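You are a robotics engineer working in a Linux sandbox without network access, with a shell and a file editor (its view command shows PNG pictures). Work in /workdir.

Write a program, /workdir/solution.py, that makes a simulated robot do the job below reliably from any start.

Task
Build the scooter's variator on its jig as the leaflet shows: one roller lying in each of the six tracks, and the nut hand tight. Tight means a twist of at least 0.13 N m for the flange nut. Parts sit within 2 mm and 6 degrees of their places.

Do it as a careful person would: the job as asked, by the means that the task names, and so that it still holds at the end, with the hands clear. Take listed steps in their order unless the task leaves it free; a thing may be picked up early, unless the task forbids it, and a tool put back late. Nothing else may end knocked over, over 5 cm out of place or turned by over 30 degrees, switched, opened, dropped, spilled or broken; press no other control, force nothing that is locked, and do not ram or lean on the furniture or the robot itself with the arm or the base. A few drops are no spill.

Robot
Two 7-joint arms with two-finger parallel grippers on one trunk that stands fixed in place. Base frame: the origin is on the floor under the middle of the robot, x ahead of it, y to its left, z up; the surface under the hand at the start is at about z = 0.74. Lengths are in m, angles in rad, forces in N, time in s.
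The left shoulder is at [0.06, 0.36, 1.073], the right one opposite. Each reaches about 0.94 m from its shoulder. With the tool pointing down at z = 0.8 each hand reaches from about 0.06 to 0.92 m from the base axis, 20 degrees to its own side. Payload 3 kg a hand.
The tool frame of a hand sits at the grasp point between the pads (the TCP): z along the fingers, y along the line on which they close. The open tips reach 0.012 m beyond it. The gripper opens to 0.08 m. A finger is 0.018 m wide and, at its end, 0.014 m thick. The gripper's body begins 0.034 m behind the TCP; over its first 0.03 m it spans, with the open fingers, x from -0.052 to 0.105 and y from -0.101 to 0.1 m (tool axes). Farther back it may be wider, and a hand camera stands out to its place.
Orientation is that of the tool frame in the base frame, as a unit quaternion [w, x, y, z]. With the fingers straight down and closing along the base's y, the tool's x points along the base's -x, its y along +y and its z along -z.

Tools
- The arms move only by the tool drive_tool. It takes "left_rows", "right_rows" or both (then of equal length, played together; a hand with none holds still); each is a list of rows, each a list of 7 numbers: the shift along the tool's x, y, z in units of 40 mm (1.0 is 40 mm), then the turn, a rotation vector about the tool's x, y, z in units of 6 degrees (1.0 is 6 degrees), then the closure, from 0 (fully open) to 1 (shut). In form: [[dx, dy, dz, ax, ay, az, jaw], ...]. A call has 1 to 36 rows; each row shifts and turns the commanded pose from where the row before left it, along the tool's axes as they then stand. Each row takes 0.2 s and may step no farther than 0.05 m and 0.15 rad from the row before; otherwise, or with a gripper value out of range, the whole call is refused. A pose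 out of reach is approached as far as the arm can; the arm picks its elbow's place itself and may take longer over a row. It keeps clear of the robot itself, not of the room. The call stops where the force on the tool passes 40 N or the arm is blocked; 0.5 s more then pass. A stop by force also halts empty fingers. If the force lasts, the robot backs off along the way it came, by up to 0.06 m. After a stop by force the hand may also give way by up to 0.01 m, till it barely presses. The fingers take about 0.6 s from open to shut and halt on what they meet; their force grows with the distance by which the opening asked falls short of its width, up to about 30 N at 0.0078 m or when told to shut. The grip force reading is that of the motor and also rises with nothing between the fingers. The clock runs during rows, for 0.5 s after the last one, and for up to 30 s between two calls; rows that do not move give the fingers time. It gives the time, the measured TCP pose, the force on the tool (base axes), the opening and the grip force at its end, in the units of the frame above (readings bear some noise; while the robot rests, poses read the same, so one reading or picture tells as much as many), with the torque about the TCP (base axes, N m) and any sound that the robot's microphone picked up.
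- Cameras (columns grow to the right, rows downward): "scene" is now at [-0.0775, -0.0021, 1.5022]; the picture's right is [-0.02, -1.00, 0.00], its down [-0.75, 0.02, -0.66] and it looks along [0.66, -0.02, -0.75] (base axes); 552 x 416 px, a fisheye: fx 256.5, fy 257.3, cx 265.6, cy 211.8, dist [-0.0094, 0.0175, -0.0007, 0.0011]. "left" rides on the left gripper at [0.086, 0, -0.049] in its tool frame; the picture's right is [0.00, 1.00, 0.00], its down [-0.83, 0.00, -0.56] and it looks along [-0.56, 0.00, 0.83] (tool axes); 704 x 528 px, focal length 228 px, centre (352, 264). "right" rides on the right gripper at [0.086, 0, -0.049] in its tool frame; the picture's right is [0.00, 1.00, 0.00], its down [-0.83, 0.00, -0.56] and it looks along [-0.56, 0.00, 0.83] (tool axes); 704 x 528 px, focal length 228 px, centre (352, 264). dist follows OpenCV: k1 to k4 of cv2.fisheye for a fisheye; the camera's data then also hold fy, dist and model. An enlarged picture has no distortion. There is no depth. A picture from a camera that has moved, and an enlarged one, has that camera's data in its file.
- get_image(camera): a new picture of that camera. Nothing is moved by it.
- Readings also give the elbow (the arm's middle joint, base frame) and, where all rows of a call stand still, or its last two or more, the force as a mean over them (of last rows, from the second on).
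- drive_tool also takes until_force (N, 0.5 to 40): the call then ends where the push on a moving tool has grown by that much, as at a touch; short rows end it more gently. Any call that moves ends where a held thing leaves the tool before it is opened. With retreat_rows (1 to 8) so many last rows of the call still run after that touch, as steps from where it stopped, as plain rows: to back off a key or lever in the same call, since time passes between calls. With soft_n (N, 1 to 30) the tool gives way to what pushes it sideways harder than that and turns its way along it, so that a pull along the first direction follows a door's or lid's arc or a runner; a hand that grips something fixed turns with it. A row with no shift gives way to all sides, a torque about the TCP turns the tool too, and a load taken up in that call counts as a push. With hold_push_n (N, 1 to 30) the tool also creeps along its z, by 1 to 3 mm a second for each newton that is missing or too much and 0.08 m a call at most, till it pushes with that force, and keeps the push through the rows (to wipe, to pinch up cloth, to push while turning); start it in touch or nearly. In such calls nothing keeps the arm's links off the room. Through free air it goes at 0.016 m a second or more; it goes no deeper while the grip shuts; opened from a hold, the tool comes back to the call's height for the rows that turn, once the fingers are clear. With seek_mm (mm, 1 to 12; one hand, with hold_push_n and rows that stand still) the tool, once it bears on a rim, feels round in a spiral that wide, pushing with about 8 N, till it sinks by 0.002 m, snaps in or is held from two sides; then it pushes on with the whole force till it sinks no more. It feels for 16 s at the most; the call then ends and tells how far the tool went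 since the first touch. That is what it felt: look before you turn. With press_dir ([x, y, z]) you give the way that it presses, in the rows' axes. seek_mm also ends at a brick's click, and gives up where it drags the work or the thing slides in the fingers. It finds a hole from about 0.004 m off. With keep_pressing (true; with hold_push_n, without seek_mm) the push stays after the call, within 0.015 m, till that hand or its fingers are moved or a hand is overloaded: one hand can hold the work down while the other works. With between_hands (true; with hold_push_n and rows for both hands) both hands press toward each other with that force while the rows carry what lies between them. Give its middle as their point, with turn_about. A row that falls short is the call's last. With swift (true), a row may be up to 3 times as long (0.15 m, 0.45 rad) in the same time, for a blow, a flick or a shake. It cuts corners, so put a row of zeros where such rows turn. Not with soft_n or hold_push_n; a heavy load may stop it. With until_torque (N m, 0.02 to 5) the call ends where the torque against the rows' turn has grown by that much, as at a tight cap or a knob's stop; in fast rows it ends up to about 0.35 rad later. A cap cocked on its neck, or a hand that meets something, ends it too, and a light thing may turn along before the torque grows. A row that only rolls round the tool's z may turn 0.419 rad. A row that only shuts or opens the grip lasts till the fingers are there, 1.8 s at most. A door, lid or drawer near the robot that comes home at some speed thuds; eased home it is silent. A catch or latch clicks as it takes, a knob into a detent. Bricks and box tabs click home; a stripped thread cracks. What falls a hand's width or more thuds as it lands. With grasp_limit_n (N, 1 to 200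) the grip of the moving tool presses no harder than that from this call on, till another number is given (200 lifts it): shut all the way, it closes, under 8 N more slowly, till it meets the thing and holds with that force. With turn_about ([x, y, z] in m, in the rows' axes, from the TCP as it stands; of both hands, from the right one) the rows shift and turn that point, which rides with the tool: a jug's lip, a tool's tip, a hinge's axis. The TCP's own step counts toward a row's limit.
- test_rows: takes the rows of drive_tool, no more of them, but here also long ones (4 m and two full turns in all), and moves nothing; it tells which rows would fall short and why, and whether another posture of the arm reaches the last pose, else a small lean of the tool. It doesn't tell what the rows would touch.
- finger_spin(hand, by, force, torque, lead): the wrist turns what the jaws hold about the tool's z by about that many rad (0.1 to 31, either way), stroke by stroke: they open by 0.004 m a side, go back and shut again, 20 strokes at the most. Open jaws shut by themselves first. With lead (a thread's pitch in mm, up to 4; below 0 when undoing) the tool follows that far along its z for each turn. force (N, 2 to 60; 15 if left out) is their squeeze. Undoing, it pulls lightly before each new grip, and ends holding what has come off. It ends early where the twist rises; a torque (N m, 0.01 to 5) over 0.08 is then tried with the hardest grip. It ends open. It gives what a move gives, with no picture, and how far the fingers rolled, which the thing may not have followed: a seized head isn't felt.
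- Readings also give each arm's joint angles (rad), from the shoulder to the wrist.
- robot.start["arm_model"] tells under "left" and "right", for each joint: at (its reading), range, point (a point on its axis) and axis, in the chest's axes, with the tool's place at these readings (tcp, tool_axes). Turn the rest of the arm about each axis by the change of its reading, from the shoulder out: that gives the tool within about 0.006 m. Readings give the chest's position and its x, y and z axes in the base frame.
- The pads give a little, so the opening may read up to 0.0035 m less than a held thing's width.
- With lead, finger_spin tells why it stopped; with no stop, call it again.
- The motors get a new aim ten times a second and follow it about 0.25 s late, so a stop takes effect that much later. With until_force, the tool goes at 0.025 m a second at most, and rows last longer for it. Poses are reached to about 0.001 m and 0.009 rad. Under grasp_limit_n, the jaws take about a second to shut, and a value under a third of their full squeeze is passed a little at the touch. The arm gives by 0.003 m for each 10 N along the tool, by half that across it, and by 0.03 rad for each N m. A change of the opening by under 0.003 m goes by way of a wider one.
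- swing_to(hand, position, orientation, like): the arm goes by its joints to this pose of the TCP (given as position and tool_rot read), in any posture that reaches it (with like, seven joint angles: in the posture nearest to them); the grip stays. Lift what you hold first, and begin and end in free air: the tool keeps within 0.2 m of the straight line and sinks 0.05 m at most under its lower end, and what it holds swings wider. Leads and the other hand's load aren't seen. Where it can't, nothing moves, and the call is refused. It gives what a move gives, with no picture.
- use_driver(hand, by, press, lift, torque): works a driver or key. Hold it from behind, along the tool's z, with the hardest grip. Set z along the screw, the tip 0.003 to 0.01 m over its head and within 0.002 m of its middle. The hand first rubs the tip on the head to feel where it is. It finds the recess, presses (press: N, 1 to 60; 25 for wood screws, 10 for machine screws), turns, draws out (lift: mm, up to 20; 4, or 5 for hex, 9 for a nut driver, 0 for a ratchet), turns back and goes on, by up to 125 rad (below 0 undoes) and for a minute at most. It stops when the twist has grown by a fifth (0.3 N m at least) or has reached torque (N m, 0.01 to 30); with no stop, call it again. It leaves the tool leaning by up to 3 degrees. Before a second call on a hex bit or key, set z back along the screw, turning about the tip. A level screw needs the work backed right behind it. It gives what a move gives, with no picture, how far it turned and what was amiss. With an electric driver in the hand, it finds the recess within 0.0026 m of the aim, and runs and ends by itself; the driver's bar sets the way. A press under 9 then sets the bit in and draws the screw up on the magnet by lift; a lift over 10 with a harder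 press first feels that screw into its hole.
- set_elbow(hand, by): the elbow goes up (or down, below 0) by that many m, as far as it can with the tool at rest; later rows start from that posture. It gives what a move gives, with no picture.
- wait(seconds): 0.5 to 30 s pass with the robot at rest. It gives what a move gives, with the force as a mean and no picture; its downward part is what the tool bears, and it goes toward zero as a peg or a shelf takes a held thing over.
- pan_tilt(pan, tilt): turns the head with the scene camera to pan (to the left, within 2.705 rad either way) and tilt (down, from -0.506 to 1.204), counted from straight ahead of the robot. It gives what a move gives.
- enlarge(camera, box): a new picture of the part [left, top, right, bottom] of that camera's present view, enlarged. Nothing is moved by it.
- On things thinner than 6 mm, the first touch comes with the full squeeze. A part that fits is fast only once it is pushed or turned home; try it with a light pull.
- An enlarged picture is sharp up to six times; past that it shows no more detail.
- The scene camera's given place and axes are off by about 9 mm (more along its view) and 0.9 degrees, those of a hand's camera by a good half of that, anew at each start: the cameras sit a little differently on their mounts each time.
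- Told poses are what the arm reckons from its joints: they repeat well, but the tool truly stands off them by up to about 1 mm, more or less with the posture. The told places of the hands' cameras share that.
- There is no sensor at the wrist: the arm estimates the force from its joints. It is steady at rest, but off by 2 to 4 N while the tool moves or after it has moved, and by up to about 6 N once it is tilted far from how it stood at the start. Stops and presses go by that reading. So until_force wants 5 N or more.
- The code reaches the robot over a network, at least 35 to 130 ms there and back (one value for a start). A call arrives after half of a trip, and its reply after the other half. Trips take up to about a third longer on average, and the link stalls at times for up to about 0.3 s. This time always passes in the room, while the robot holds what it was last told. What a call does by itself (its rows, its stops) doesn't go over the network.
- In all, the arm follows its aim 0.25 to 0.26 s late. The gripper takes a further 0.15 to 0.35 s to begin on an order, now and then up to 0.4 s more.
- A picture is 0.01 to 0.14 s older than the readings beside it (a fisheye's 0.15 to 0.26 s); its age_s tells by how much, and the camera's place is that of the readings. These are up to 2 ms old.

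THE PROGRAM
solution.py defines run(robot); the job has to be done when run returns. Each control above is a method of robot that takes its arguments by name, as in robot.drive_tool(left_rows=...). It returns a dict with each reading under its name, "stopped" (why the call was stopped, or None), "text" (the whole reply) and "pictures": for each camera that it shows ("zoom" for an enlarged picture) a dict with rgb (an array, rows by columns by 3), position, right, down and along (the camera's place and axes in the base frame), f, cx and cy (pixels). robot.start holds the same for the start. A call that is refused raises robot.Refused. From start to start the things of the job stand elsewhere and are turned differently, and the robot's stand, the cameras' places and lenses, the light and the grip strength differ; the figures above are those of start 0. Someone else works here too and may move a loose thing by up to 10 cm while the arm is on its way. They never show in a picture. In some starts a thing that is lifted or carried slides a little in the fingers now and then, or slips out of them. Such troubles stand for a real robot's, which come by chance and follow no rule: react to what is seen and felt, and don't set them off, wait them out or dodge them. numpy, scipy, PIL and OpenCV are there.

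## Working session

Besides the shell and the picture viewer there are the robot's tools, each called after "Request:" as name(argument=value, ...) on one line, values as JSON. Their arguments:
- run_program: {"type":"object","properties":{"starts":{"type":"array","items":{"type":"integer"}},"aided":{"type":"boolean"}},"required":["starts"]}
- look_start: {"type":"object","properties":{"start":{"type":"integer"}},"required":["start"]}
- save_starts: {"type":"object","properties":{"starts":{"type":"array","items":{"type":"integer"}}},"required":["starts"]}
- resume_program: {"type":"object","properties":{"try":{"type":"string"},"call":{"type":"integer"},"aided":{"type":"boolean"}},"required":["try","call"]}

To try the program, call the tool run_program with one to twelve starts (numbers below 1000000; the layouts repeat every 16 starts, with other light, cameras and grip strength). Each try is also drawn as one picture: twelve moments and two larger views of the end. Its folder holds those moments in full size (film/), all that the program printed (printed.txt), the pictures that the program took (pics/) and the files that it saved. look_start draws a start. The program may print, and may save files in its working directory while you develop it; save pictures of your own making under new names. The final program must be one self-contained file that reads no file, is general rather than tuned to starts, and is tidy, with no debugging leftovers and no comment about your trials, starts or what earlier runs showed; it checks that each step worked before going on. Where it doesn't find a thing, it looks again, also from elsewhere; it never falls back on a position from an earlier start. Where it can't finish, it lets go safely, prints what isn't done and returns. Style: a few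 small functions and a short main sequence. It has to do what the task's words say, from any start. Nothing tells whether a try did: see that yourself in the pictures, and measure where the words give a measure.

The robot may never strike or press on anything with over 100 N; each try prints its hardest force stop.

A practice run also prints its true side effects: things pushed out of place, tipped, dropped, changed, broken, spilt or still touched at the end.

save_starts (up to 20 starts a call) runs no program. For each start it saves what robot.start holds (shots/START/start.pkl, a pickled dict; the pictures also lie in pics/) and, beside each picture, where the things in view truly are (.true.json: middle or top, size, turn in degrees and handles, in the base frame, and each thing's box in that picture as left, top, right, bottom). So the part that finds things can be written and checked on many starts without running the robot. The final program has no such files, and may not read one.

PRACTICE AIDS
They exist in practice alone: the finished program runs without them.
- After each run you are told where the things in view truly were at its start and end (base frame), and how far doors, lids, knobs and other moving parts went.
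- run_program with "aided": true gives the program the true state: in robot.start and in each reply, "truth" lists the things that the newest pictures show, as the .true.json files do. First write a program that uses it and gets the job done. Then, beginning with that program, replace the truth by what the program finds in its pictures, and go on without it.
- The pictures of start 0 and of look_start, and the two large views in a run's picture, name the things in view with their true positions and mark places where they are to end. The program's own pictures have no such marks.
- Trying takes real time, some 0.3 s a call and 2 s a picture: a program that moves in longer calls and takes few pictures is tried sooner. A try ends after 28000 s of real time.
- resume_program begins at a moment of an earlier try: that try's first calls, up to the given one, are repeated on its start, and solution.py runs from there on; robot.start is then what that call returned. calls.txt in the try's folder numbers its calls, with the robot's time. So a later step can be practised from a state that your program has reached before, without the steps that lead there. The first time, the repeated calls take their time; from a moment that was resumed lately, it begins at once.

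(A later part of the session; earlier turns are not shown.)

Request:
run_program(starts=[17,18,19,21,22,23,24,26,27,28,30,31])

```text
start 17: the program ran to its end; ended at 73 s after 49 calls; force stops 0; side effects: none; picture: runs/016_start17/film.png
truly, at the start (base frame, m): dark shim middle [0.63, 0.365, 0.763], turned -90.0 degrees; steel sleeve middle [0.733, 0.404, 0.766], turned 103.0 degrees; sliding sheave middle [0.73, 0.335, 0.772], turned -90.0 degrees; ramp plate middle [0.726, 0.2, 0.771], turned -90.0 degrees; bright washer middle [0.63, 0.235, 0.763], turned -90.0 degrees; roller weight middle [0.644, -0.29, 0.76], turned 129.0 degrees; roller weight middle [0.72, -0.257, 0.76], turned 50.0 degrees; roller weight middle [0.617, -0.44, 0.746], turned 150.0 degrees; roller weight middle [0.579, -0.274, 0.746], turned -98.0 degrees; roller weight middle [0.571, -0.29, 0.746], turned -118.0 degrees; roller weight middle [0.807, -0.167, 0.748], turned 134.0 degrees; guide bush middle [0.628, 0.002, 0.747], turned -99.0 degrees; guide bush middle [0.692, -0.171, 0.759], turned -84.0 degrees; guide bush middle [0.638, -0.051, 0.747], turned 93.0 degrees; flange nut middle [0.57, 0.18, 0.747], turned -168.0 degrees; sheave board middle [0.69, 0.265, 0.753], turned -90.0 degrees
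truly, at the end (base frame, m): dark shim middle [0.63, 0.365, 0.763], turned -90.0 degrees; steel sleeve middle [0.733, 0.404, 0.766], turned 103.0 degrees; sliding sheave middle [0.73, 0.335, 0.772], turned -90.0 degrees; ramp plate middle [0.726, 0.2, 0.771], turned -90.0 degrees; bright washer middle [0.63, 0.235, 0.763], turned -90.0 degrees; roller weight middle [0.644, -0.29, 0.76], turned 129.0 degrees; roller weight middle [0.72, -0.257, 0.76], turned 50.0 degrees; roller weight middle [0.617, -0.44, 0.746], turned 150.0 degrees; roller weight middle [0.579, -0.274, 0.746], turned -98.0 degrees; roller weight middle [0.571, -0.29, 0.746], turned -118.0 degrees; roller weight middle [0.807, -0.167, 0.748], turned 134.0 degrees; guide bush middle [0.628, 0.002, 0.747], turned -99.0 degrees; guide bush middle [0.692, -0.171, 0.759], turned -84.0 degrees; guide bush middle [0.638, -0.051, 0.747], turned 93.0 degrees; flange nut middle [0.57, 0.18, 0.747], turned -168.0 degrees; sheave board middle [0.69, 0.265, 0.753], turned -90.0 degrees
[ 629.7 -298.9  960.2] err [0.11 0.16 0.48] [ 0.08  0.   -0.08] gap 80.2 F [1.3, 1.5, 1.1] M [-0.3, 0.11, 0.08] post [494.   0.  48.   6.] q [  6.  12.   1. 120.   0.  48.   6.] 
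station t 37.9 [ 631.7 -489.5  960. ] err [ 0.96 -0.26  0.34] [ 0.08  0.08 -0.08] gap 80.2 F [-0.4, -0.3, 0.0] M [-0.08, 0.12, -0.02] post [507.   0.  49. -13.] q [ -7.  14.  -6. 118.   2.  49. -14.] 
cal 15 0.94 [761.92 -11.08 735.6 ] t 48.3 [741.3  -7.1 915.5] err [-0.51  0.02 -0.64] [-0.03 -0.02  0.06] gap 80.2 F [-1.2, -0.1, -0.5] M [-0.16, -0.03, -0.02] post [ 609.   11.   24. -161.] q [  25.   40.    4.   91.  -16.   25. -158.] 
cal 16 0.82 [763.18 -13.76 737.19] t 51.6 [764.9  13.4 896.2] err [-0.06  0.2  -0.15] [ 0.12  0.13 -0.03] gap 80.2 F [-0.5, -0.4, -0.6] M [-0.04, 0.07, 0.08] post [ 699.    0.   68. -112.] q [  27.   58.   -1.   54.    1.   68. -112.] 
cal 17 0.88 [767.16 -11.71 736.15] t 54.8 [723.9  19.8 955.9] err [-0.46  0.12 -0.04] [-0.1   0.04 -0.08] gap 80.2 F [0.8, -0.9, -2.1] M [0.16, 0.17, -0.02] post [701.  11.  85. -46.] q [ 38.  54. -16.  53.   2.  84. -51.] 
cal 18 0.92 [764.49  -5.89 736.32] t 60.7 [743.  -10.3 899.5] err [ 0.26 -0.43  0.18] [0.12 0.1  0.05] gap 80.2 F [-0.5, 0.4, -0.9] M [-0.22, 0.04, 0.1] post [691.  11.  67.  84.] q [ 41.  58. -26.  58.  34.  71.  76.] 
cal 19 0.88 [769.57  -8.06 738.37] t 64.1 [698.7 -16.4 880. ] err [ 0.21 -0.14 -0.25] [ 0.24 -0.11  0.03] gap 80.2 F [0.9, 0.2, -1.3] M [-0.15, 0.17, -0.05] post [601.  22.  31.  51.] q [ 58.  45. -30.  94.  15.  30.  28.] 
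cal 20 0.89 [769.28 -10.1  737.09] t 66.4 [739.5  -0.8 896.5] err [-0.13  0.52  0.06] [-0.1  -0.06 -0.08] gap 80.2 F [-1.6, -0.2, -2.3] M [-0.2, -0.15, 0.1] post [682.   0.  63.  -0.] q [ 38.  54. -16.  64.  14.  64.  -6.] 
mount left [-1.66 -2.36 -4.86] [-0.21 -0.08  0.32] jig [764.71  -9.89 740.1 ] 0.08878204689236885 [0.07 0.11 0.14 0.08 0.15 0.17]
station t 68.4 [633.9  87.1 951.9] err [-0.36 -0.04 -0.37] [-0.16 -0.16  0.16] gap 80.2 F [1.0, -0.1, -1.3] M [-0.08, 0.24, 0.04] post [553.   0.  51.  26.] q [ 50.  25. -27. 106.  14.  52.  17.] 
station t 70.5 [634.5 277.4 951.8] err [ 0.27  0.18 -0.44] [-0.16 -0.08  0.08] gap 80.2 F [-0.2, -0.9, -0.5] M [-0.06, 0.0, 0.14] post [499.   0.  47.   8.] q [ 38.  16. -31. 119.  11.  48.   0.] 
station t 72.8 [633.5 467.4 952.5] err [-0.23  0.18  0.05] [-0.16 -0.08  0.08] gap 80.2 F [-0.1, -1.8, -0.4] M [0.03, 0.13, 0.15] post [503.   0.  47. -11.] q [ 25.  18. -37. 118.  14.  48. -20.] 
real 102.54476022720337 12:33:52

start 18: the program ran to its end; ended at 78 s after 50 calls; force stops 0; side effects: none; picture: runs/016_start18/film.png
truly, at the start (base frame, m): dark shim middle [0.61, 0.309, 0.763], turned -90.0 degrees; steel sleeve middle [0.597, 0.409, 0.754], turned 156.0 degrees; sliding sheave middle [0.719, 0.38, 0.762], turned 174.0 degrees; ramp plate middle [0.706, 0.143, 0.77], turned -90.0 degrees; bright washer middle [0.61, 0.179, 0.763], turned -90.0 degrees; roller weight middle [0.569, -0.274, 0.748], turned -99.0 degrees; roller weight middle [0.611, -0.372, 0.76], turned -1.0 degrees; roller weight middle [0.828, -0.228, 0.748], turned -70.0 degrees; roller weight middle [0.586, -0.516, 0.748], turned -88.0 degrees; roller weight middle [0.714, -0.219, 0.76], turned -133.0 degrees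; roller weight middle [0.562, -0.228, 0.748], turned -131.0 degrees; guide bush middle [0.696, -0.289, 0.759], turned -88.0 degrees; guide bush middle [0.544, -0.395, 0.747], turned -165.0 degrees; guide bush middle [0.74, -0.185, 0.747], turned -3.0 degrees; flange nut middle [0.819, 0.115, 0.747], turned -79.0 degrees; sheave board middle [0.67, 0.209, 0.753], turned -90.0 degrees
truly, at the end (base frame, m): dark shim middle [0.61, 0.309, 0.763], turned -90.0 degrees; steel sleeve middle [0.597, 0.409, 0.754], turned 156.0 degrees; sliding sheave middle [0.719, 0.38, 0.762], turned 174.0 degrees; ramp plate middle [0.706, 0.143, 0.77], turned -90.0 degrees; bright washer middle [0.61, 0.179, 0.763], turned -90.0 degrees; roller weight middle [0.569, -0.274, 0.748], turned -99.0 degrees; roller weight middle [0.611, -0.372, 0.76], turned -1.0 degrees; roller weight middle [0.828, -0.228, 0.748], turned -70.0 degrees; roller weight middle [0.586, -0.516, 0.748], turned -88.0 degrees; roller weight middle [0.714, -0.219, 0.76], turned -133.0 degrees; roller weight middle [0.562, -0.228, 0.748], turned -131.0 degrees; guide bush middle [0.696, -0.289, 0.759], turned -88.0 degrees; guide bush middle [0.544, -0.395, 0.747], turned -165.0 degrees; guide bush middle [0.74, -0.185, 0.747], turned -3.0 degrees; flange nut middle [0.819, 0.115, 0.747], turned -79.0 degrees; sheave board middle [0.67, 0.209, 0.753], turned -90.0 degrees
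ion t 37.7 [ 639.7 -342.1  953.2] err [-0.12 -0.08  0.2 ] [-0.16  0.08  0.08] gap 79.9 F [2.4, -0.6, -1.3] M [0.21, 0.35, 0.21] post [500.   0.  47.   2.] q [  2.  14.   0. 119.  -0.  47.   2.] 
station t 40.4 [ 640.6 -531.7  953.3] err [0.18 0.2  0.27] [-0.08  0.08 -0.16] gap 79.9 F [0.7, 0.9, 0.9] M [0.06, 0.3, 0.24] post [525.   0.  49. -16.] q [-11.  18.  -6. 114.   2.  49. -18.] 
cal 15 0.93 [764.69 -57.93 738.07] t 51.8 [751.8 -49.7 916.1] err [-0.55 -0.8  -0.22] [-0.06 -0.06 -0.11] gap 79.9 F [-0.9, -0.5, 0.6] M [0.12, -0.4, 0.01] post [ 638.    9.   28. -162.] q [  27.   46.    5.   82.  -16.   29. -158.] 
cal 16 0.83 [761.89 -60.69 739.18] t 55.3 [749.9 -15.  896.2] err [-0.35 -0.62 -0.15] [ 0.08  0.03 -0.15] gap 79.9 F [0.1, -0.9, -0.7] M [0.24, -0.13, -0.08] post [ 698.    0.   68. -112.] q [  29.   58.   -1.   55.    1.   68. -112.] 
cal 17 0.84 [763.41 -63.87 739.38] t 58.6 [710.   -6.4 955.5] err [-0.18 -0.26 -0.32] [-0.06  0.07  0.01] gap 79.9 F [-0.2, -0.4, -0.4] M [0.11, -0.09, -0.12] post [702.  11.  85. -46.] q [ 40.  54. -14.  52.   0.  84. -50.] 
cal 18 0.91 [767.57 -60.11 737.65] t 64.7 [727.1 -36.5 899.3] err [-0.05 -0.34  0.04] [0.15 0.13 0.08] gap 79.9 F [0.8, -0.9, 0.3] M [0.07, 0.01, -0.3] post [690.  11.  67.  84.] q [ 42.  58. -24.  58.  32.  70.  76.] 
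cal 19 0.87 [768.49 -62.16 738.66] t 68.2 [708.2 -55.9 879.7] err [-0.3   0.   -0.46] [-0.04 -0.03 -0.07] gap 79.9 F [-0.3, -1.6, -0.3] M [0.32, -0.06, -0.15] post [629.  19.  35.  48.] q [ 56.  49. -28.  85.  15.  34.  29.] 
cal 20 0.88 [766.17 -63.74 737.75] t 70.7 [741.9 -37.9 895.7] err [ 0.06 -0.04 -0.5 ] [ 0.23 -0.06 -0.  ] gap 79.9 F [-0.4, -0.2, -1.2] M [0.09, -0.08, -0.13] post [702.   0.  69.   0.] q [ 38.  60. -15.  51.  13.  70.  -5.] 
mount left [ 3.7   2.66 -2.99] [ 0.81 -0.33 -0.85] jig [765.12 -60.3  740.72] 0.46182411554377134 [0.28 0.21 0.12 0.25 0.37 0.29]
station t 73.0 [634.3  32.6 955. ] err [0.4  0.02 0.04] [-0.24  0.08  0.08] gap 79.9 F [-1.1, -0.3, -1.1] M [0.07, -0.23, -0.18] post [580.   0.  54.  29.] q [ 52.  28. -25.  99.  15.  55.  21.] 
station t 75.4 [632.6 222.9 955.1] err [0.28 0.24 0.11] [ 0.    0.   -0.08] gap 79.9 F [-0.5, -0.8, 0.7] M [0.17, -0.03, -0.17] post [509.   0.  48.  13.] q [ 44.  17. -32. 117.  12.  49.   5.] 
station t 78.0 [630.9 412.9 955.1] err [0.16 0.24 0.11] [ 0.    0.   -0.08] gap 79.9 F [0.6, -1.5, 0.7] M [0.24, -0.1, 0.0] post [493.   0.  47.  -5.] q [ 30.  15. -36. 120.  12.  48. -14.] 
real 108.92157816886902 12:34:31

start 19: the program ran to its end; ended at 77 s after 49 calls; force stops 0; side effects: none; picture: runs/016_start19/film.png
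truly, at the start (base frame, m): dark shim middle [0.68, 0.365, 0.763], turned -90.0 degrees; steel sleeve middle [0.75, 0.433, 0.754], turned -23.0 degrees; sliding sheave middle [0.78, 0.335, 0.772], turned -90.0 degrees; ramp plate middle [0.776, 0.2, 0.771], turned -90.0 degrees; bright washer middle [0.68, 0.235, 0.763], turned -90.0 degrees; roller weight middle [0.679, -0.454, 0.748], turned -125.0 degrees; roller weight middle [0.656, -0.396, 0.76], turned 80.0 degrees; roller weight middle [0.675, -0.171, 0.76], turned 37.0 degrees; roller weight middle [0.768, -0.153, 0.76], turned -26.0 degrees; roller weight middle [0.632, -0.434, 0.748], turned 179.0 degrees; roller weight middle [0.609, -0.287, 0.748], turned -120.0 degrees; guide bush middle [0.714, -0.247, 0.759], turned 178.0 degrees; guide bush middle [0.705, -0.119, 0.747], turned -148.0 degrees; guide bush middle [0.712, -0.299, 0.759], turned -13.0 degrees; flange nut middle [0.599, 0.095, 0.747], turned -168.0 degrees; sheave board middle [0.74, 0.265, 0.753], turned -90.0 degrees
truly, at the end (base frame, m): dark shim middle [0.68, 0.365, 0.763], turned -90.0 degrees; steel sleeve middle [0.75, 0.433, 0.754], turned -23.0 degrees; sliding sheave middle [0.78, 0.335, 0.772], turned -90.0 degrees; ramp plate middle [0.776, 0.2, 0.771], turned -90.0 degrees; bright washer middle [0.68, 0.235, 0.763], turned -90.0 degrees; roller weight middle [0.679, -0.454, 0.748], turned -125.0 degrees; roller weight middle [0.656, -0.396, 0.76], turned 80.0 degrees; roller weight middle [0.675, -0.171, 0.76], turned 37.0 degrees; roller weight middle [0.768, -0.153, 0.76], turned -26.0 degrees; roller weight middle [0.632, -0.434, 0.748], turned 179.0 degrees; roller weight middle [0.609, -0.287, 0.748],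 turned -120.0 degrees; guide bush middle [0.714, -0.247, 0.759], turned 178.0 degrees; guide bush middle [0.705, -0.119, 0.747], turned -148.0 degrees; guide bush middle [0.712, -0.299, 0.759], turned -13.0 degrees; flange nut middle [0.599, 0.095, 0.747], turned -168.0 degrees; sheave board middle [0.74, 0.265, 0.753], turned -90.0 degrees
on t 37.3 [ 679.9 -295.3  947. ] err [ 0.27 -0.25 -0.08] [0. 0. 0.] gap 80.0 F [0.7, 0.3, -1.5] M [-0.28, -0.01, -0.16] post [541.   0.  50.   6.] q [  5.  21.   1. 109.  -1.  50.   6.] 
station t 39.8 [ 679.8 -485.2  946.7] err [-0.18 -0.18 -0.29] [-0.08  0.   -0.  ] gap 80.0 F [0.5, 0.1, -0.9] M [-0.17, 0.08, -0.21] post [550.   0.  51. -11.] q [ -8.  22.  -4. 107.   2.  50. -13.] 
cal 15 0.94 [813.2   -7.03 734.33] t 50.8 [790.9  -3.7 916.5] err [-0.3  -0.19  0.06] [-0.03  0.02 -0.08] gap 80.0 F [0.7, 0.3, -1.4] M [-0.31, -0.04, -0.02] post [ 651.    9.   30. -163.] q [  22.   48.    6.   77.  -17.   31. -159.] 
cal 16 0.86 [810.4  -11.33 735.33] t 54.2 [778.3  34.9 896.1] err [ 0.41 -0.2  -0.22] [-0.07 -0.03  0.14] gap 80.0 F [-0.6, -0.7, 0.2] M [0.05, 0.08, 0.08] post [ 701.    0.   68. -112.] q [  24.   58.    1.   53.   -1.   68. -111.] 
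cal 17 0.89 [813.57 -13.12 734.37] t 57.5 [727.8  44.4 956.5] err [-0.22 -0.28  0.38] [-0.19  0.08 -0.04] gap 80.0 F [0.2, -0.3, -0.6] M [-0.05, -0.05, 0.1] post [694.  11.  83. -46.] q [ 36.  51. -15.  57.   0.  82. -50.] 
cal 18 0.90 [818.68  -7.04 735.54] t 63.6 [756.1  12.1 898.5] err [ 0.    0.29 -0.52] [-0.04  0.07 -0.08] gap 80.0 F [-0.7, 0.2, -0.3] M [-0.08, -0.01, 0.02] post [692.  11.  67.  84.] q [ 38.  58. -25.  57.  33.  71.  76.] 
cal 19 0.88 [821.23 -11.81 737.48] t 67.1 [748.1 -14.  880.6] err [ 0.06 -0.07  0.17] [ 0.04 -0.04 -0.16] gap 80.0 F [0.1, 0.1, 0.8] M [-0.35, -0.05, 0.05] post [642.  19.  36.  47.] q [ 51.  51. -28.  81.  14.  36.  29.] 
cal 20 0.90 [818.47 -13.7  735.59] t 69.5 [761.4  15.7 896.9] err [-0.33  0.27  0.34] [ 0.06 -0.1   0.02] gap 80.0 F [-0.6, 0.4, 0.0] M [-0.14, 0.04, 0.09] post [694.   0.  66.   0.] q [ 35.  57. -15.  58.  14.  67.  -5.] 
mount left [ 0.56 -0.95 -6.2 ] [0.1  0.33 0.51] jig [814.94  -9.87 740.1 ] 0.12769885739377632 [0.08 0.13 0.1  0.09 0.15 0.12]
station t 71.6 [685.3  82.  951.5] err [-0.19 -0.43  0.01] [0.16 0.   0.  ] gap 80.0 F [-0.5, -0.1, 0.0] M [-0.13, 0.02, 0.1] post [603.   0.  56.  24.] q [ 43.  32. -22.  93.  14.  57.  16.] 
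station t 74.0 [684.8 273.1 951.9] err [-0.24  0.34  0.29] [ 0.16  0.   -0.08] gap 80.0 F [-1.0, -0.5, 0.1] M [-0.08, 0.08, -0.11] post [550.   0.  51.   8.] q [ 33.  24. -28. 107.  14.  52.  -1.] 
station t 76.5 [684.5 463.2 951. ] err [-0.16  0.41 -0.34] [ 0.16  0.08 -0.08] gap 80.0 F [0.0, -1.8, -0.7] M [0.11, 0.02, -0.05] post [552.   0.  51.  -9.] q [ 20.  25. -32. 107.  16.  53. -20.] 
real 103.36944127082825 12:35:14

start 21: the program ran to its end; ended at 78 s after 54 calls; force stops 0; side effects: none; picture: runs/016_start21/film.png
truly, at the start (base frame, m): dark shim middle [0.576, 0.369, 0.763], turned -95.0 degrees; steel sleeve middle [0.664, 0.109, 0.754], turned -98.0 degrees; sliding sheave middle [0.566, 0.456, 0.759], turned 163.0 degrees; ramp plate middle [0.658, 0.197, 0.77], turned -95.0 degrees; bright washer middle [0.565, 0.239, 0.763], turned -95.0 degrees; roller weight middle [0.618, -0.02, 0.748], turned -26.0 degrees; roller weight middle [0.549, -0.372, 0.76], turned -48.0 degrees; roller weight middle [0.648, -0.349, 0.76], turned 177.0 degrees; roller weight middle [0.75, -0.216, 0.748], turned -153.0 degrees; roller weight middle [0.507, -0.226, 0.748], turned 8.0 degrees; roller weight middle [0.71, -0.422, 0.76], turned 6.0 degrees; guide bush middle [0.493, -0.269, 0.747], turned 57.0 degrees; guide bush middle [0.499, -0.005, 0.747], turned -47.0 degrees; guide bush middle [0.507, -0.378, 0.747], turned -116.0 degrees; flange nut middle [0.705, 0.414, 0.75], turned 176.0 degrees; roller board middle [0.64, -0.285, 0.749], turned -90.0 degrees
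truly, at the end (base frame, m): dark shim middle [0.576, 0.369, 0.763], turned -95.0 degrees; steel sleeve middle [0.664, 0.109, 0.754], turned -98.0 degrees; sliding sheave middle [0.566, 0.456, 0.759], turned 163.0 degrees; ramp plate middle [0.658, 0.197, 0.77], turned -95.0 degrees; bright washer middle [0.565, 0.239, 0.763], turned -95.0 degrees; roller weight middle [0.618, -0.02, 0.748], turned -26.0 degrees; roller weight middle [0.549, -0.372, 0.76], turned -48.0 degrees; roller weight middle [0.648, -0.349, 0.76], turned 177.0 degrees; roller weight middle [0.75, -0.216, 0.748], turned -153.0 degrees; roller weight middle [0.507, -0.226, 0.748], turned 8.0 degrees; roller weight middle [0.71, -0.422, 0.76], turned 6.0 degrees; guide bush middle [0.493, -0.269, 0.747], turned 57.0 degrees; guide bush middle [0.499, -0.005, 0.747], turned -47.0 degrees; guide bush middle [0.507, -0.378, 0.747], turned -116.0 degrees; flange nut middle [0.705, 0.414, 0.75], turned 176.0 degrees; sheave board middle [0.627, 0.264, 0.753], turned -95.0 degrees
n t 38.7 [ 576.  -296.3  953.8] err [-0.65 -0.2  -0.62] [0.   0.08 0.  ] gap 80.0 F [-0.3, 0.9, 0.3] M [-0.11, 0.12, 0.04] post [441.   0.  44.   7.] q [  4.   5.   3. 132.  -0.  44.   7.] 
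station t 41.2 [ 577.1 -485.7  954.1] err [ 0.02  0.22 -0.41] [0.   0.08 0.  ] gap 80.0 F [0.4, 0.9, 0.5] M [-0.09, 0.1, 0.08] post [453.   0.  45. -14.] q [ -7.   6.  -6. 129.   1.  45. -14.] 
cal 18 0.89 [718.03 -10.3  751.28] t 52.2 [690.7  -3.1 916.4] err [ 0.01 -0.1  -0.01] [-0.1  -0.04  0.01] gap 80.0 F [0.3, -0.2, -1.3] M [-0.02, 0.14, -0.08] post [ 563.   13.   19. -158.] q [  28.   33.    2.  104.  -15.   19. -157.] 
cal 19 0.78 [720.09  -4.49 749.05] t 55.6 [731.4   6.6 896.6] err [-0.13 -0.11  0.13] [-0.03  0.08  0.08] gap 80.0 F [-0.1, -1.6, 1.2] M [0.33, 0.08, -0.12] post [ 672.    0.   62. -112.] q [  30.   50.   -4.   69.    3.   61. -113.] 
cal 20 0.87 [713.2   -5.46 750.71] t 58.9 [708.6   4.2 956.1] err [-0.1  -0.22  0.1 ] [ 0.03 -0.17  0.16] gap 80.0 F [-0.2, -0.9, -1.0] M [0.05, -0.13, -0.32] post [695.  11.  83. -45.] q [ 41.  52. -17.  57.   2.  82. -50.] 
cal 21 0.90 [712.44 -15.48 749.79] t 65.0 [708.1 -15.9 898.7] err [-0.35 -0.35 -0.38] [-0.11 -0.    0.01] gap 80.0 F [-0.1, -1.4, 0.5] M [0.1, -0.03, -0.08] post [663.  12.  61.  83.] q [ 48.  52. -30.  71.  37.  66.  72.] 
cal 22 0.84 [705.1  -10.71 745.38] t 68.4 [646.9 -10.5 880.2] err [ 0.05  0.2  -0.11] [-0.03 -0.03 -0.11] gap 80.0 F [0.2, -0.9, -1.4] M [0.2, 0.1, -0.07] post [555.  25.  26.  54.] q [ 65.  39. -34. 107.  17.  25.  26.] 
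cal 23 0.87 [708.1   -6.91 748.81] t 70.9 [688.5   3.1 896.1] err [ 0.    0.28 -0.22] [ 0.02  0.08 -0.12] gap 80.0 F [-0.7, -1.7, -0.2] M [0.23, -0.03, -0.25] post [636.   0.  56.  -0.] q [ 45.  44. -20.  82.  16.  57.  -9.] 
mount left [ 0.22  2.61 11.3 ] [0.3  0.1  0.22] jig [714.81 -10.   740.33] -0.06750373930811576 [0.07 0.12 0.07 0.11 0.1  0.07]
station t 73.2 [573.9  83.6 964.6] err [-0.03 -0.49 -0.16] [ 0.08 -0.08 -0.08] gap 80.0 F [-0.3, -0.4, -0.8] M [0.09, 0.1, -0.18] post [505.   0.  49.  28.] q [ 59.  15. -32. 118.  10.  49.  21.] 
station t 75.5 [574.2 274.7 965.1] err [0.03 0.28 0.19] [ 0.08 -0.08 -0.08] gap 80.0 F [0.0, -2.3, 0.1] M [0.3, -0.13, 0.0] post [444.   0.  45.   9.] q [ 48.   5. -39. 131.   4.  45.   7.] 
station t 77.9 [573.7 464.5 965.2] err [-0.48  0.14  0.26] [ 0.08 -0.08 -0.08] gap 80.0 F [-1.3, -0.8, 0.7] M [0.19, -0.06, -0.11] post [447.   0.  45. -12.] q [ 39.   6. -51. 131.   7.  46. -16.] 
real 112.54971146583557 12:34:37

start 22: the program ran to its end; ended at 75 s after 50 calls; force stops 0; side effects: none; picture: runs/016_start22/film.png
truly, at the start (base frame, m): dark shim middle [0.68, 0.265, 0.763], turned -90.0 degrees; steel sleeve middle [0.679, 0.351, 0.754], turned -8.0 degrees; sliding sheave middle [0.762, 0.337, 0.762], turned -19.0 degrees; ramp plate middle [0.776, 0.1, 0.771], turned -90.0 degrees; bright washer middle [0.68, 0.135, 0.763], turned -90.0 degrees; roller weight middle [0.664, -0.052, 0.748], turned 28.0 degrees; roller weight middle [0.633, -0.551, 0.748], turned -121.0 degrees; roller weight middle [0.752, -0.339, 0.76], turned 46.0 degrees; roller weight middle [0.62, -0.243, 0.748], turned 170.0 degrees; roller weight middle [0.754, -0.488, 0.76], turned 177.0 degrees; roller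 weight middle [0.697, -0.212, 0.748], turned 133.0 degrees; guide bush middle [0.816, -0.261, 0.759], turned -36.0 degrees; guide bush middle [0.653, -0.093, 0.747], turned -109.0 degrees; guide bush middle [0.596, -0.492, 0.747], turned -73.0 degrees; flange nut middle [0.687, -0.13, 0.747], turned -167.0 degrees; sheave board middle [0.74, 0.165, 0.753], turned -90.0 degrees
truly, at the end (base frame, m): dark shim middle [0.68, 0.265, 0.763], turned -90.0 degrees; steel sleeve middle [0.679, 0.351, 0.754], turned -8.0 degrees; sliding sheave middle [0.762, 0.337, 0.762], turned -19.0 degrees; ramp plate middle [0.776, 0.1, 0.771], turned -90.0 degrees; bright washer middle [0.68, 0.135, 0.763], turned -90.0 degrees; roller weight middle [0.664, -0.052, 0.748], turned 28.0 degrees; roller weight middle [0.633, -0.551, 0.748], turned -121.0 degrees; roller weight middle [0.752, -0.339, 0.76], turned 46.0 degrees; roller weight middle [0.62, -0.243, 0.748], turned 170.0 degrees; roller weight middle [0.754, -0.488, 0.76], turned 177.0 degrees; roller weight middle [0.697, -0.212, 0.748], turned 133.0 degrees; guide bush middle [0.816, -0.261, 0.759], turned -36.0 degrees; guide bush middle [0.653, -0.093, 0.747], turned -109.0 degrees; guide bush middle [0.596, -0.492, 0.747], turned -73.0 degrees; flange nut middle [0.687, -0.13, 0.747], turned -167.0 degrees; sheave board middle [0.74, 0.165, 0.753], turned -90.0 degrees
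5.3] err [-0.21 -0.23  0.28] [-0.08  0.   -0.16] gap 80.0 F [0.2, 2.6, -0.6] M [-0.28, 0.05, 0.08] post [540.   0.  49.  -3.] q [ -6.  21.   3. 110.  -2.  49.  -2.] 
station t 38.4 [ 681.3 -583.6  945.2] err [-0.19  0.26  0.21] [0. 0. 0.] gap 80.0 F [0.0, 1.9, 1.1] M [-0.06, 0.02, -0.06] post [578.   0.  53. -20.] q [-18.  27.  -2. 100.   1.  53. -20.] 
cal 15 0.92 [ 808.47 -110.76  738.52] t 50.0 [ 793.2 -100.4  916. ] err [-0.11 -0.02 -0.29] [ 0.06 -0.04  0.11] gap 80.0 F [1.3, -0.3, -0.1] M [-0.06, 0.27, -0.05] post [ 700.    7.   41. -165.] q [  28.   61.    8.   53.  -17.   42. -161.] 
cal 16 0.87 [ 811.73 -115.92  740.81] t 53.4 [740.8 -34.8 896.3] err [-0.27 -0.42 -0.08] [-0.08 -0.03 -0.05] gap 80.0 F [1.6, 0.5, 1.1] M [-0.29, 0.25, -0.08] post [ 699.    0.   68. -112.] q [  28.   58.    3.   54.   -3.   68. -111.] 
cal 17 0.91 [ 818.3  -116.42  740.96] t 56.5 [692.7 -20.  956.3] err [-0.06 -0.21  0.24] [-0.06 -0.1  -0.15] gap 80.0 F [-0.2, -1.9, -0.6] M [0.26, 0.03, 0.13] post [693.  11.  82. -46.] q [ 41.  51. -12.  58.  -2.  81. -50.] 
cal 18 0.90 [ 815.22 -103.84  739.33] t 62.4 [717.  -55.3 898.9] err [-0.24  0.1  -0.24] [ 0.16  0.26 -0.04] gap 80.0 F [-0.7, 1.8, 1.9] M [-0.31, 0.06, 0.08] post [692.  11.  67.  84.] q [ 43.  58. -23.  58.  31.  71.  77.] 
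cal 19 0.86 [ 820.26 -107.26  742.29] t 65.8 [ 749.  -106.5  879.8] err [-0.15 -0.02 -0.39] [-0.2  -0.1   0.13] gap 80.0 F [-0.2, -0.7, 0.6] M [0.06, 0.21, 0.09] post [689.  16.  45.  43.] q [ 51.  62. -25.  60.  14.  45.  31.] 
cal 20 0.88 [ 821.31 -111.03  741.43] t 68.1 [723.  -52.8 896.5] err [-0.31 -0.28  0.06] [-0.1  -0.06  0.13] gap 80.0 F [-0.1, -2.2, 0.1] M [0.07, 0.11, 0.04] post [693.   0.  66.   0.] q [ 40.  57. -14.  58.  13.  67.  -5.] 
mount left [-2.53 -2.07 -2.85] [ 0.7  -0.08 -0.2 ] jig [ 814.69 -110.07  740.35] 0.0013220733926803919 [0.09 0.11 0.1  0.12 0.08 0.09]
station t 70.2 [687.6 -12.2 956.8] err [ 0.14 -0.08 -0.15] [0.24 0.   0.  ] gap 80.0 F [-1.3, 0.3, -0.7] M [-0.24, -0.06, -0.06] post [649.   0.  63.  31.] q [ 46.  41. -21.  78.  15.  64.  23.] 
station t 72.4 [687.1 178.6 957.3] err [-0.21  0.48  0.2 ] [0.16 0.   0.  ] gap 80.0 F [-0.4, -0.3, 0.7] M [-0.04, 0.05, -0.09] post [572.   0.  54.  16.] q [ 39.  27. -26. 101.  14.  55.   8.] 
station t 74.6 [687.5 367.8 956.6] err [ 0.08 -0.08 -0.29] [ 0.08  0.   -0.08] gap 80.0 F [-0.3, -1.1, 0.1] M [-0.02, 0.01, -0.08] post [547.   0.  51.  -1.] q [ 28.  24. -31. 108.  15.  53. -10.] 
real 103.55018877983093 12:33:52

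start 23: the program ran to its end; ended at 74 s after 50 calls; force stops 0; side effects: none; picture: runs/016_start23/film.png
truly, at the start (base frame, m): dark shim middle [0.53, 0.415, 0.763], turned -90.0 degrees; steel sleeve middle [0.508, 0.024, 0.754], turned 41.0 degrees; sliding sheave middle [0.63, 0.385, 0.772], turned -90.0 degrees; ramp plate middle [0.626, 0.25, 0.771], turned -90.0 degrees; bright washer middle [0.53, 0.285, 0.763], turned -90.0 degrees; roller weight middle [0.457, 0.07, 0.748], turned -174.0 degrees; roller weight middle [0.475, -0.25, 0.748], turned -59.0 degrees; roller weight middle [0.467, -0.331, 0.748], turned 45.0 degrees; roller weight middle [0.573, -0.326, 0.76], turned -2.0 degrees; roller weight middle [0.67, -0.22, 0.76], turned 1.0 degrees; roller weight middle [0.547, -0.397, 0.748], turned -51.0 degrees; guide bush middle [0.456, -0.179, 0.747], turned 26.0 degrees; guide bush middle [0.62, -0.099, 0.759], turned -14.0 degrees; guide bush middle [0.539, -0.372, 0.759], turned -80.0 degrees; flange nut middle [0.457, 0.305, 0.747], turned -20.0 degrees; roller board middle [0.59, -0.235, 0.749], turned -90.0 degrees
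truly, at the end (base frame, m): dark shim middle [0.53, 0.415, 0.763], turned -90.0 degrees; steel sleeve middle [0.508, 0.024, 0.754], turned 41.0 degrees; sliding sheave middle [0.63, 0.385, 0.772], turned -90.0 degrees; ramp plate middle [0.626, 0.25, 0.771], turned -90.0 degrees; bright washer middle [0.53, 0.285, 0.763], turned -90.0 degrees; roller weight middle [0.457, 0.07, 0.748], turned -174.0 degrees; roller weight middle [0.475, -0.25, 0.748], turned -59.0 degrees; roller weight middle [0.467, -0.331, 0.748], turned 45.0 degrees; roller weight middle [0.573, -0.326, 0.76], turned -2.0 degrees; roller weight middle [0.67, -0.22, 0.76], turned 1.0 degrees; roller weight middle [0.547, -0.397, 0.748], turned -51.0 degrees; guide bush middle [0.456, -0.179, 0.747], turned 26.0 degrees; guide bush middle [0.62, -0.099, 0.759], turned -14.0 degrees; guide bush middle [0.539, -0.372, 0.759], turned -80.0 degrees; flange nut middle [0.457, 0.305, 0.747], turned -20.0 degrees; sheave board middle [0.59, 0.315, 0.753], turned -90.0 degrees
.6 [ 534.3 -246.3  956.1] err [ 0.13 -0.09  0.56] [0.08 0.08 0.16] gap 80.1 F [-0.5, 2.0, 1.1] M [-0.36, 0.08, -0.05] post [410.   0.  43.  13.] q [ 17.  -1.  -3. 138.   0.  43.  13.] 
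station t 39.0 [ 533.2 -435.6  955.2] err [-0.41  0.4  -0.07] [-0.16  0.   -0.08] gap 80.1 F [-0.2, 1.7, 1.2] M [-0.35, -0.06, -0.06] post [401.   0.  42.  -9.] q [  6.  -2. -15. 140.  -1.  42.  -8.] 
cal 15 0.93 [670.53  38.01 740.2 ] t 48.9 [647.2  45.6 916.2] err [ 0.07  0.39 -0.15] [ 0.16  0.03 -0.08] gap 80.1 F [0.0, -0.2, -2.1] M [-0.18, -0.18, 0.28] post [ 504.   20.   13. -153.] q [  30.   24.   -3.  119.  -14.   13. -157.] 
cal 16 0.80 [669.33  41.86 738.5 ] t 52.3 [687.   56.2 896.8] err [-0.49  0.15  0.27] [-0.03  0.07 -0.12] gap 80.1 F [0.1, 0.8, -1.0] M [-0.3, -0.02, 0.0] post [ 610.    0.   52. -112.] q [  32.   37.   -7.   91.    6.   52. -115.] 
cal 17 0.90 [664.77  43.48 739.45] t 55.5 [664.5  52.7 955.4] err [-0.3  -0.24 -0.39] [ 0.09 -0.02 -0.  ] gap 80.1 F [0.4, 2.1, -1.0] M [-0.27, 0.1, -0.05] post [635.  12.  72. -43.] q [ 47.  37. -23.  83.   2.  71. -51.] 
cal 18 0.93 [663.75  35.84 739.02] t 61.5 [665.1  33.1 898.8] err [-0.2  -0.03 -0.31] [0.01 0.13 0.01] gap 80.1 F [-0.7, 0.3, -2.5] M [-0.19, 0.02, 0.19] post [603.  13.  52.  81.] q [ 55.  42. -36.  92.  39.  60.  67.] 
cal 19 0.88 [663.57  40.03 736.99] t 64.8 [602.9  35.9 880. ] err [-0.42  0.02 -0.25] [ 0.05 -0.02  0.07] gap 80.1 F [-2.0, 2.8, -0.5] M [-0.25, -0.24, 0.02] post [498.  32.  21.  61.] q [ 71.  32. -39. 121.  18.  19.  26.] 
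cal 20 0.89 [662.85  41.98 738.23] t 67.2 [644.3  51.3 896.5] err [-0.31  0.48  0.06] [-0.08  0.02  0.  ] gap 80.1 F [-0.8, 1.7, -1.6] M [-0.28, -0.16, -0.1] post [574.   0.  48.  -0.] q [ 50.  34. -25. 101.  18.  49. -11.] 
mount left [-4.03  6.46 -0.11] [0.38 0.86 0.21] jig [666.01  39.58 741.3 ] 0.0766308723965503 [0.13 0.12 0.13 0.13 0.1  0.16]
station t 69.3 [528.4 134.4 953. ] err [-0.08  0.44 -0.99] [ 0.    0.08 -0.08] gap 80.1 F [-0.5, 2.4, -1.3] M [-0.27, -0.13, 0.0] post [441.   0.  44.  26.] q [ 61.   6. -35. 132.   5.  44.  22.] 
station t 71.5 [527.9 323.6 954.3] err [-0.25 -0.12 -0.08] [ 0.    0.   -0.16] gap 80.1 F [-0.5, 0.0, -1.5] M [-0.08, -0.21, -0.02] post [391.   0.  42.   4.] q [ 48.  -4. -43. 142.  -5.  42.   8.] 
station t 73.9 [527.2 514.2 954.4] err [-0.56  0.3  -0.01] [-0.    0.08  0.08] gap 80.1 F [-1.6, 0.4, -0.4] M [-0.15, -0.41, 0.02] post [414.   0.  43. -18.] q [ 42.   1. -60. 137.   1.  43. -18.] 
real 108.955730676651 12:34:32

start 24: the program ran to its end; ended at 77 s after 54 calls; force stops 0; side effects: none; picture: runs/016_start24/film.png
truly, at the start (base frame, m): dark shim middle [0.569, 0.307, 0.763], turned -93.0 degrees; steel sleeve middle [0.51, -0.064, 0.754], turned 24.0 degrees; sliding sheave middle [0.668, 0.272, 0.771], turned -93.0 degrees; ramp plate middle [0.657, 0.137, 0.77], turned -93.0 degrees; bright washer middle [0.563, 0.177, 0.763], turned -93.0 degrees; roller weight middle [0.651, -0.416, 0.76], turned -115.0 degrees; roller weight middle [0.549, -0.403, 0.76], turned -123.0 degrees; roller weight middle [0.504, -0.436, 0.748], turned -179.0 degrees; roller weight middle [0.597, -0.247, 0.76], turned 0.0 degrees; roller weight middle [0.77, -0.274, 0.748], turned -116.0 degrees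; roller weight middle [0.613, -0.563, 0.748], turned -90.0 degrees; guide bush middle [0.572, -0.495, 0.759], turned -114.0 degrees; guide bush middle [0.667, -0.554, 0.747], turned 18.0 degrees; guide bush middle [0.517, -0.286, 0.747], turned 88.0 degrees; flange nut middle [0.572, -0.2, 0.747], turned -100.0 degrees; roller board middle [0.64, -0.385, 0.749], turned -90.0 degrees
truly, at the end (base frame, m): dark shim middle [0.569, 0.307, 0.763], turned -93.0 degrees; steel sleeve middle [0.51, -0.064, 0.754], turned 24.0 degrees; sliding sheave middle [0.668, 0.272, 0.771], turned -93.0 degrees; ramp plate middle [0.657, 0.137, 0.77], turned -93.0 degrees; bright washer middle [0.563, 0.177, 0.763], turned -93.0 degrees; roller weight middle [0.651, -0.416, 0.76], turned -115.0 degrees; roller weight middle [0.549, -0.403, 0.76], turned -123.0 degrees; roller weight middle [0.504, -0.436, 0.748], turned -179.0 degrees; roller weight middle [0.597, -0.247, 0.76], turned 0.0 degrees; roller weight middle [0.77, -0.274, 0.748], turned -116.0 degrees; roller weight middle [0.613, -0.563, 0.748], turned -90.0 degrees; guide bush middle [0.572, -0.495, 0.759], turned -114.0 degrees; guide bush middle [0.667, -0.554, 0.747], turned 18.0 degrees; guide bush middle [0.517, -0.286, 0.747], turned 88.0 degrees; flange nut middle [0.572, -0.2, 0.747], turned -100.0 degrees; sheave board middle [0.624, 0.204, 0.753], turned -93.0 degrees
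 0.35 -0.14] [ 0.16  0.08 -0.08] gap 80.0 F [-1.8, 0.5, -0.7] M [-0.23, -0.09, 0.0] post [444.   0.  46.  -3.] q [ -9.   3.   5. 131.  -0.  45.  -3.] 
station t 41.5 [ 580.8 -580.9  965.7] err [ 0.12 -0.21  0.49] [-0.08  0.16  0.08] gap 80.0 F [-0.6, -0.3, 0.2] M [-0.22, 0.02, 0.06] post [489.   0.  48. -23.] q [-19.  10.  -4. 122.   1.  48. -23.] 
cal 18 0.93 [ 714.94 -109.37  730.43] t 52.5 [694.8 -95.5 915.8] err [ 0.17 -0.04 -0.43] [-0.07 -0.04  0.12] gap 80.0 F [-2.8, -1.7, -2.6] M [0.05, -0.37, 0.12] post [ 616.   11.   25. -161.] q [  42.   42.   -7.   89.   -1.   25. -167.] 
cal 19 0.80 [ 711.6  -111.36  731.32] t 55.8 [711.6 -72.7 896. ] err [-0.12 -0.13 -0.29] [ 0.18 -0.03 -0.04] gap 80.0 F [-2.7, -1.3, -0.2] M [0.04, -0.25, -0.03] post [ 695.    0.   67. -112.] q [  41.   57.  -14.   56.   13.   68. -117.] 
cal 20 0.86 [ 715.33 -110.59  730.72] t 58.9 [673.  -60.7 955.6] err [ 0.35  0.12 -0.25] [ 0.14 -0.01 -0.08] gap 80.0 F [-1.5, -1.1, -0.6] M [0.13, -0.13, 0.13] post [699.  11.  84. -46.] q [ 51.  55. -27.  54.  10.  84. -54.] 
cal 21 0.90 [ 717.09 -107.05  731.27] t 64.8 [695.2 -98.  899. ] err [ 0.27  0.03 -0.17] [ 0.05 -0.11 -0.1 ] gap 80.0 F [-0.7, 0.4, 0.2] M [-0.05, -0.07, 0.05] post [696.  11.  68.  84.] q [ 52.  62. -35.  54.  43.  74.  74.] 
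cal 22 0.87 [ 722.38 -110.53  733.62] t 68.2 [650.3 -98.8 880.9] err [0.12 0.02 0.38] [-0.16  0.05  0.08] gap 80.0 F [-1.4, 0.9, -2.1] M [-0.08, -0.06, 0.02] post [607.  21.  32.  50.] q [ 72.  50. -39.  92.  29.  33.  20.] 
cal 23 0.88 [ 718.64 -112.31  731.8 ] t 70.5 [693.1 -89.2 896.5] err [0.11 0.28 0.06] [-0.1  -0.05  0.08] gap 80.0 F [-1.9, -0.2, -2.6] M [-0.02, -0.19, -0.03] post [688.   0.  65.   0.] q [ 51.  58. -28.  60.  25.  68. -10.] 
mount left [  0.46   1.36 -10.07] [-0.04 -0.09  0.61] jig [ 715.03 -109.45  740.7 ] -0.15551113995372892 [0.12 0.11 0.16 0.15 0.14 0.18]
station t 72.8 [585.6 -14.7 947.2] err [-0.13 -0.3   0.02] [-0.08  0.08  0.08] gap 80.0 F [-1.9, 0.2, -0.8] M [-0.05, -0.04, 0.06] post [563.   0.  52.  35.] q [ 72.  31. -41. 103.  25.  55.  20.] 
station t 74.9 [586.  176.1 947.7] err [-0.21  0.26  0.37] [-0.08  0.08 -0.  ] gap 80.0 F [-1.7, 0.3, -1.8] M [-0.07, -0.18, 0.03] post [477.   0.  45.  19.] q [ 68.  17. -50. 124.  18.  47.   7.] 
station t 77.1 [586.3 365.6 948. ] err [-0.36 -0.09  0.58] [-0.08  0.08 -0.  ] gap 80.0 F [-0.8, 1.9, -1.4] M [-0.18, -0.1, 0.11] post [446.   0.  43.  -1.] q [ 57.  12. -58. 130.  14.  45. -11.] 
real 108.22508072853088 12:35:08

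start 26: the program ran to its end; ended at 75 s after 50 calls; force stops 0; side effects: none; picture: runs/016_start26/film.png
truly, at the start (base frame, m): dark shim middle [0.658, 0.252, 0.763], turned -90.0 degrees; steel sleeve middle [0.656, -0.039, 0.754], turned -22.0 degrees; sliding sheave middle [0.758, 0.222, 0.771], turned -90.0 degrees; ramp plate middle [0.753, 0.087, 0.77], turned -90.0 degrees; bright washer middle [0.658, 0.122, 0.763], turned -90.0 degrees; roller weight middle [0.628, -0.295, 0.746], turned -90.0 degrees; roller weight middle [0.86, -0.311, 0.748], turned 160.0 degrees; roller weight middle [0.758, -0.513, 0.76], turned -51.0 degrees; roller weight middle [0.821, -0.233, 0.748], turned 73.0 degrees; roller weight middle [0.669, -0.423, 0.76], turned -180.0 degrees; roller weight middle [0.601, -0.268, 0.748], turned -130.0 degrees; guide bush middle [0.898, -0.285, 0.747], turned 82.0 degrees; guide bush middle [0.716, -0.17, 0.747], turned -95.0 degrees; guide bush middle [0.626, -0.404, 0.747], turned 68.0 degrees; flange nut middle [0.635, -0.148, 0.747], turned -137.0 degrees; sheave board middle [0.718, 0.152, 0.753], turned -90.0 degrees
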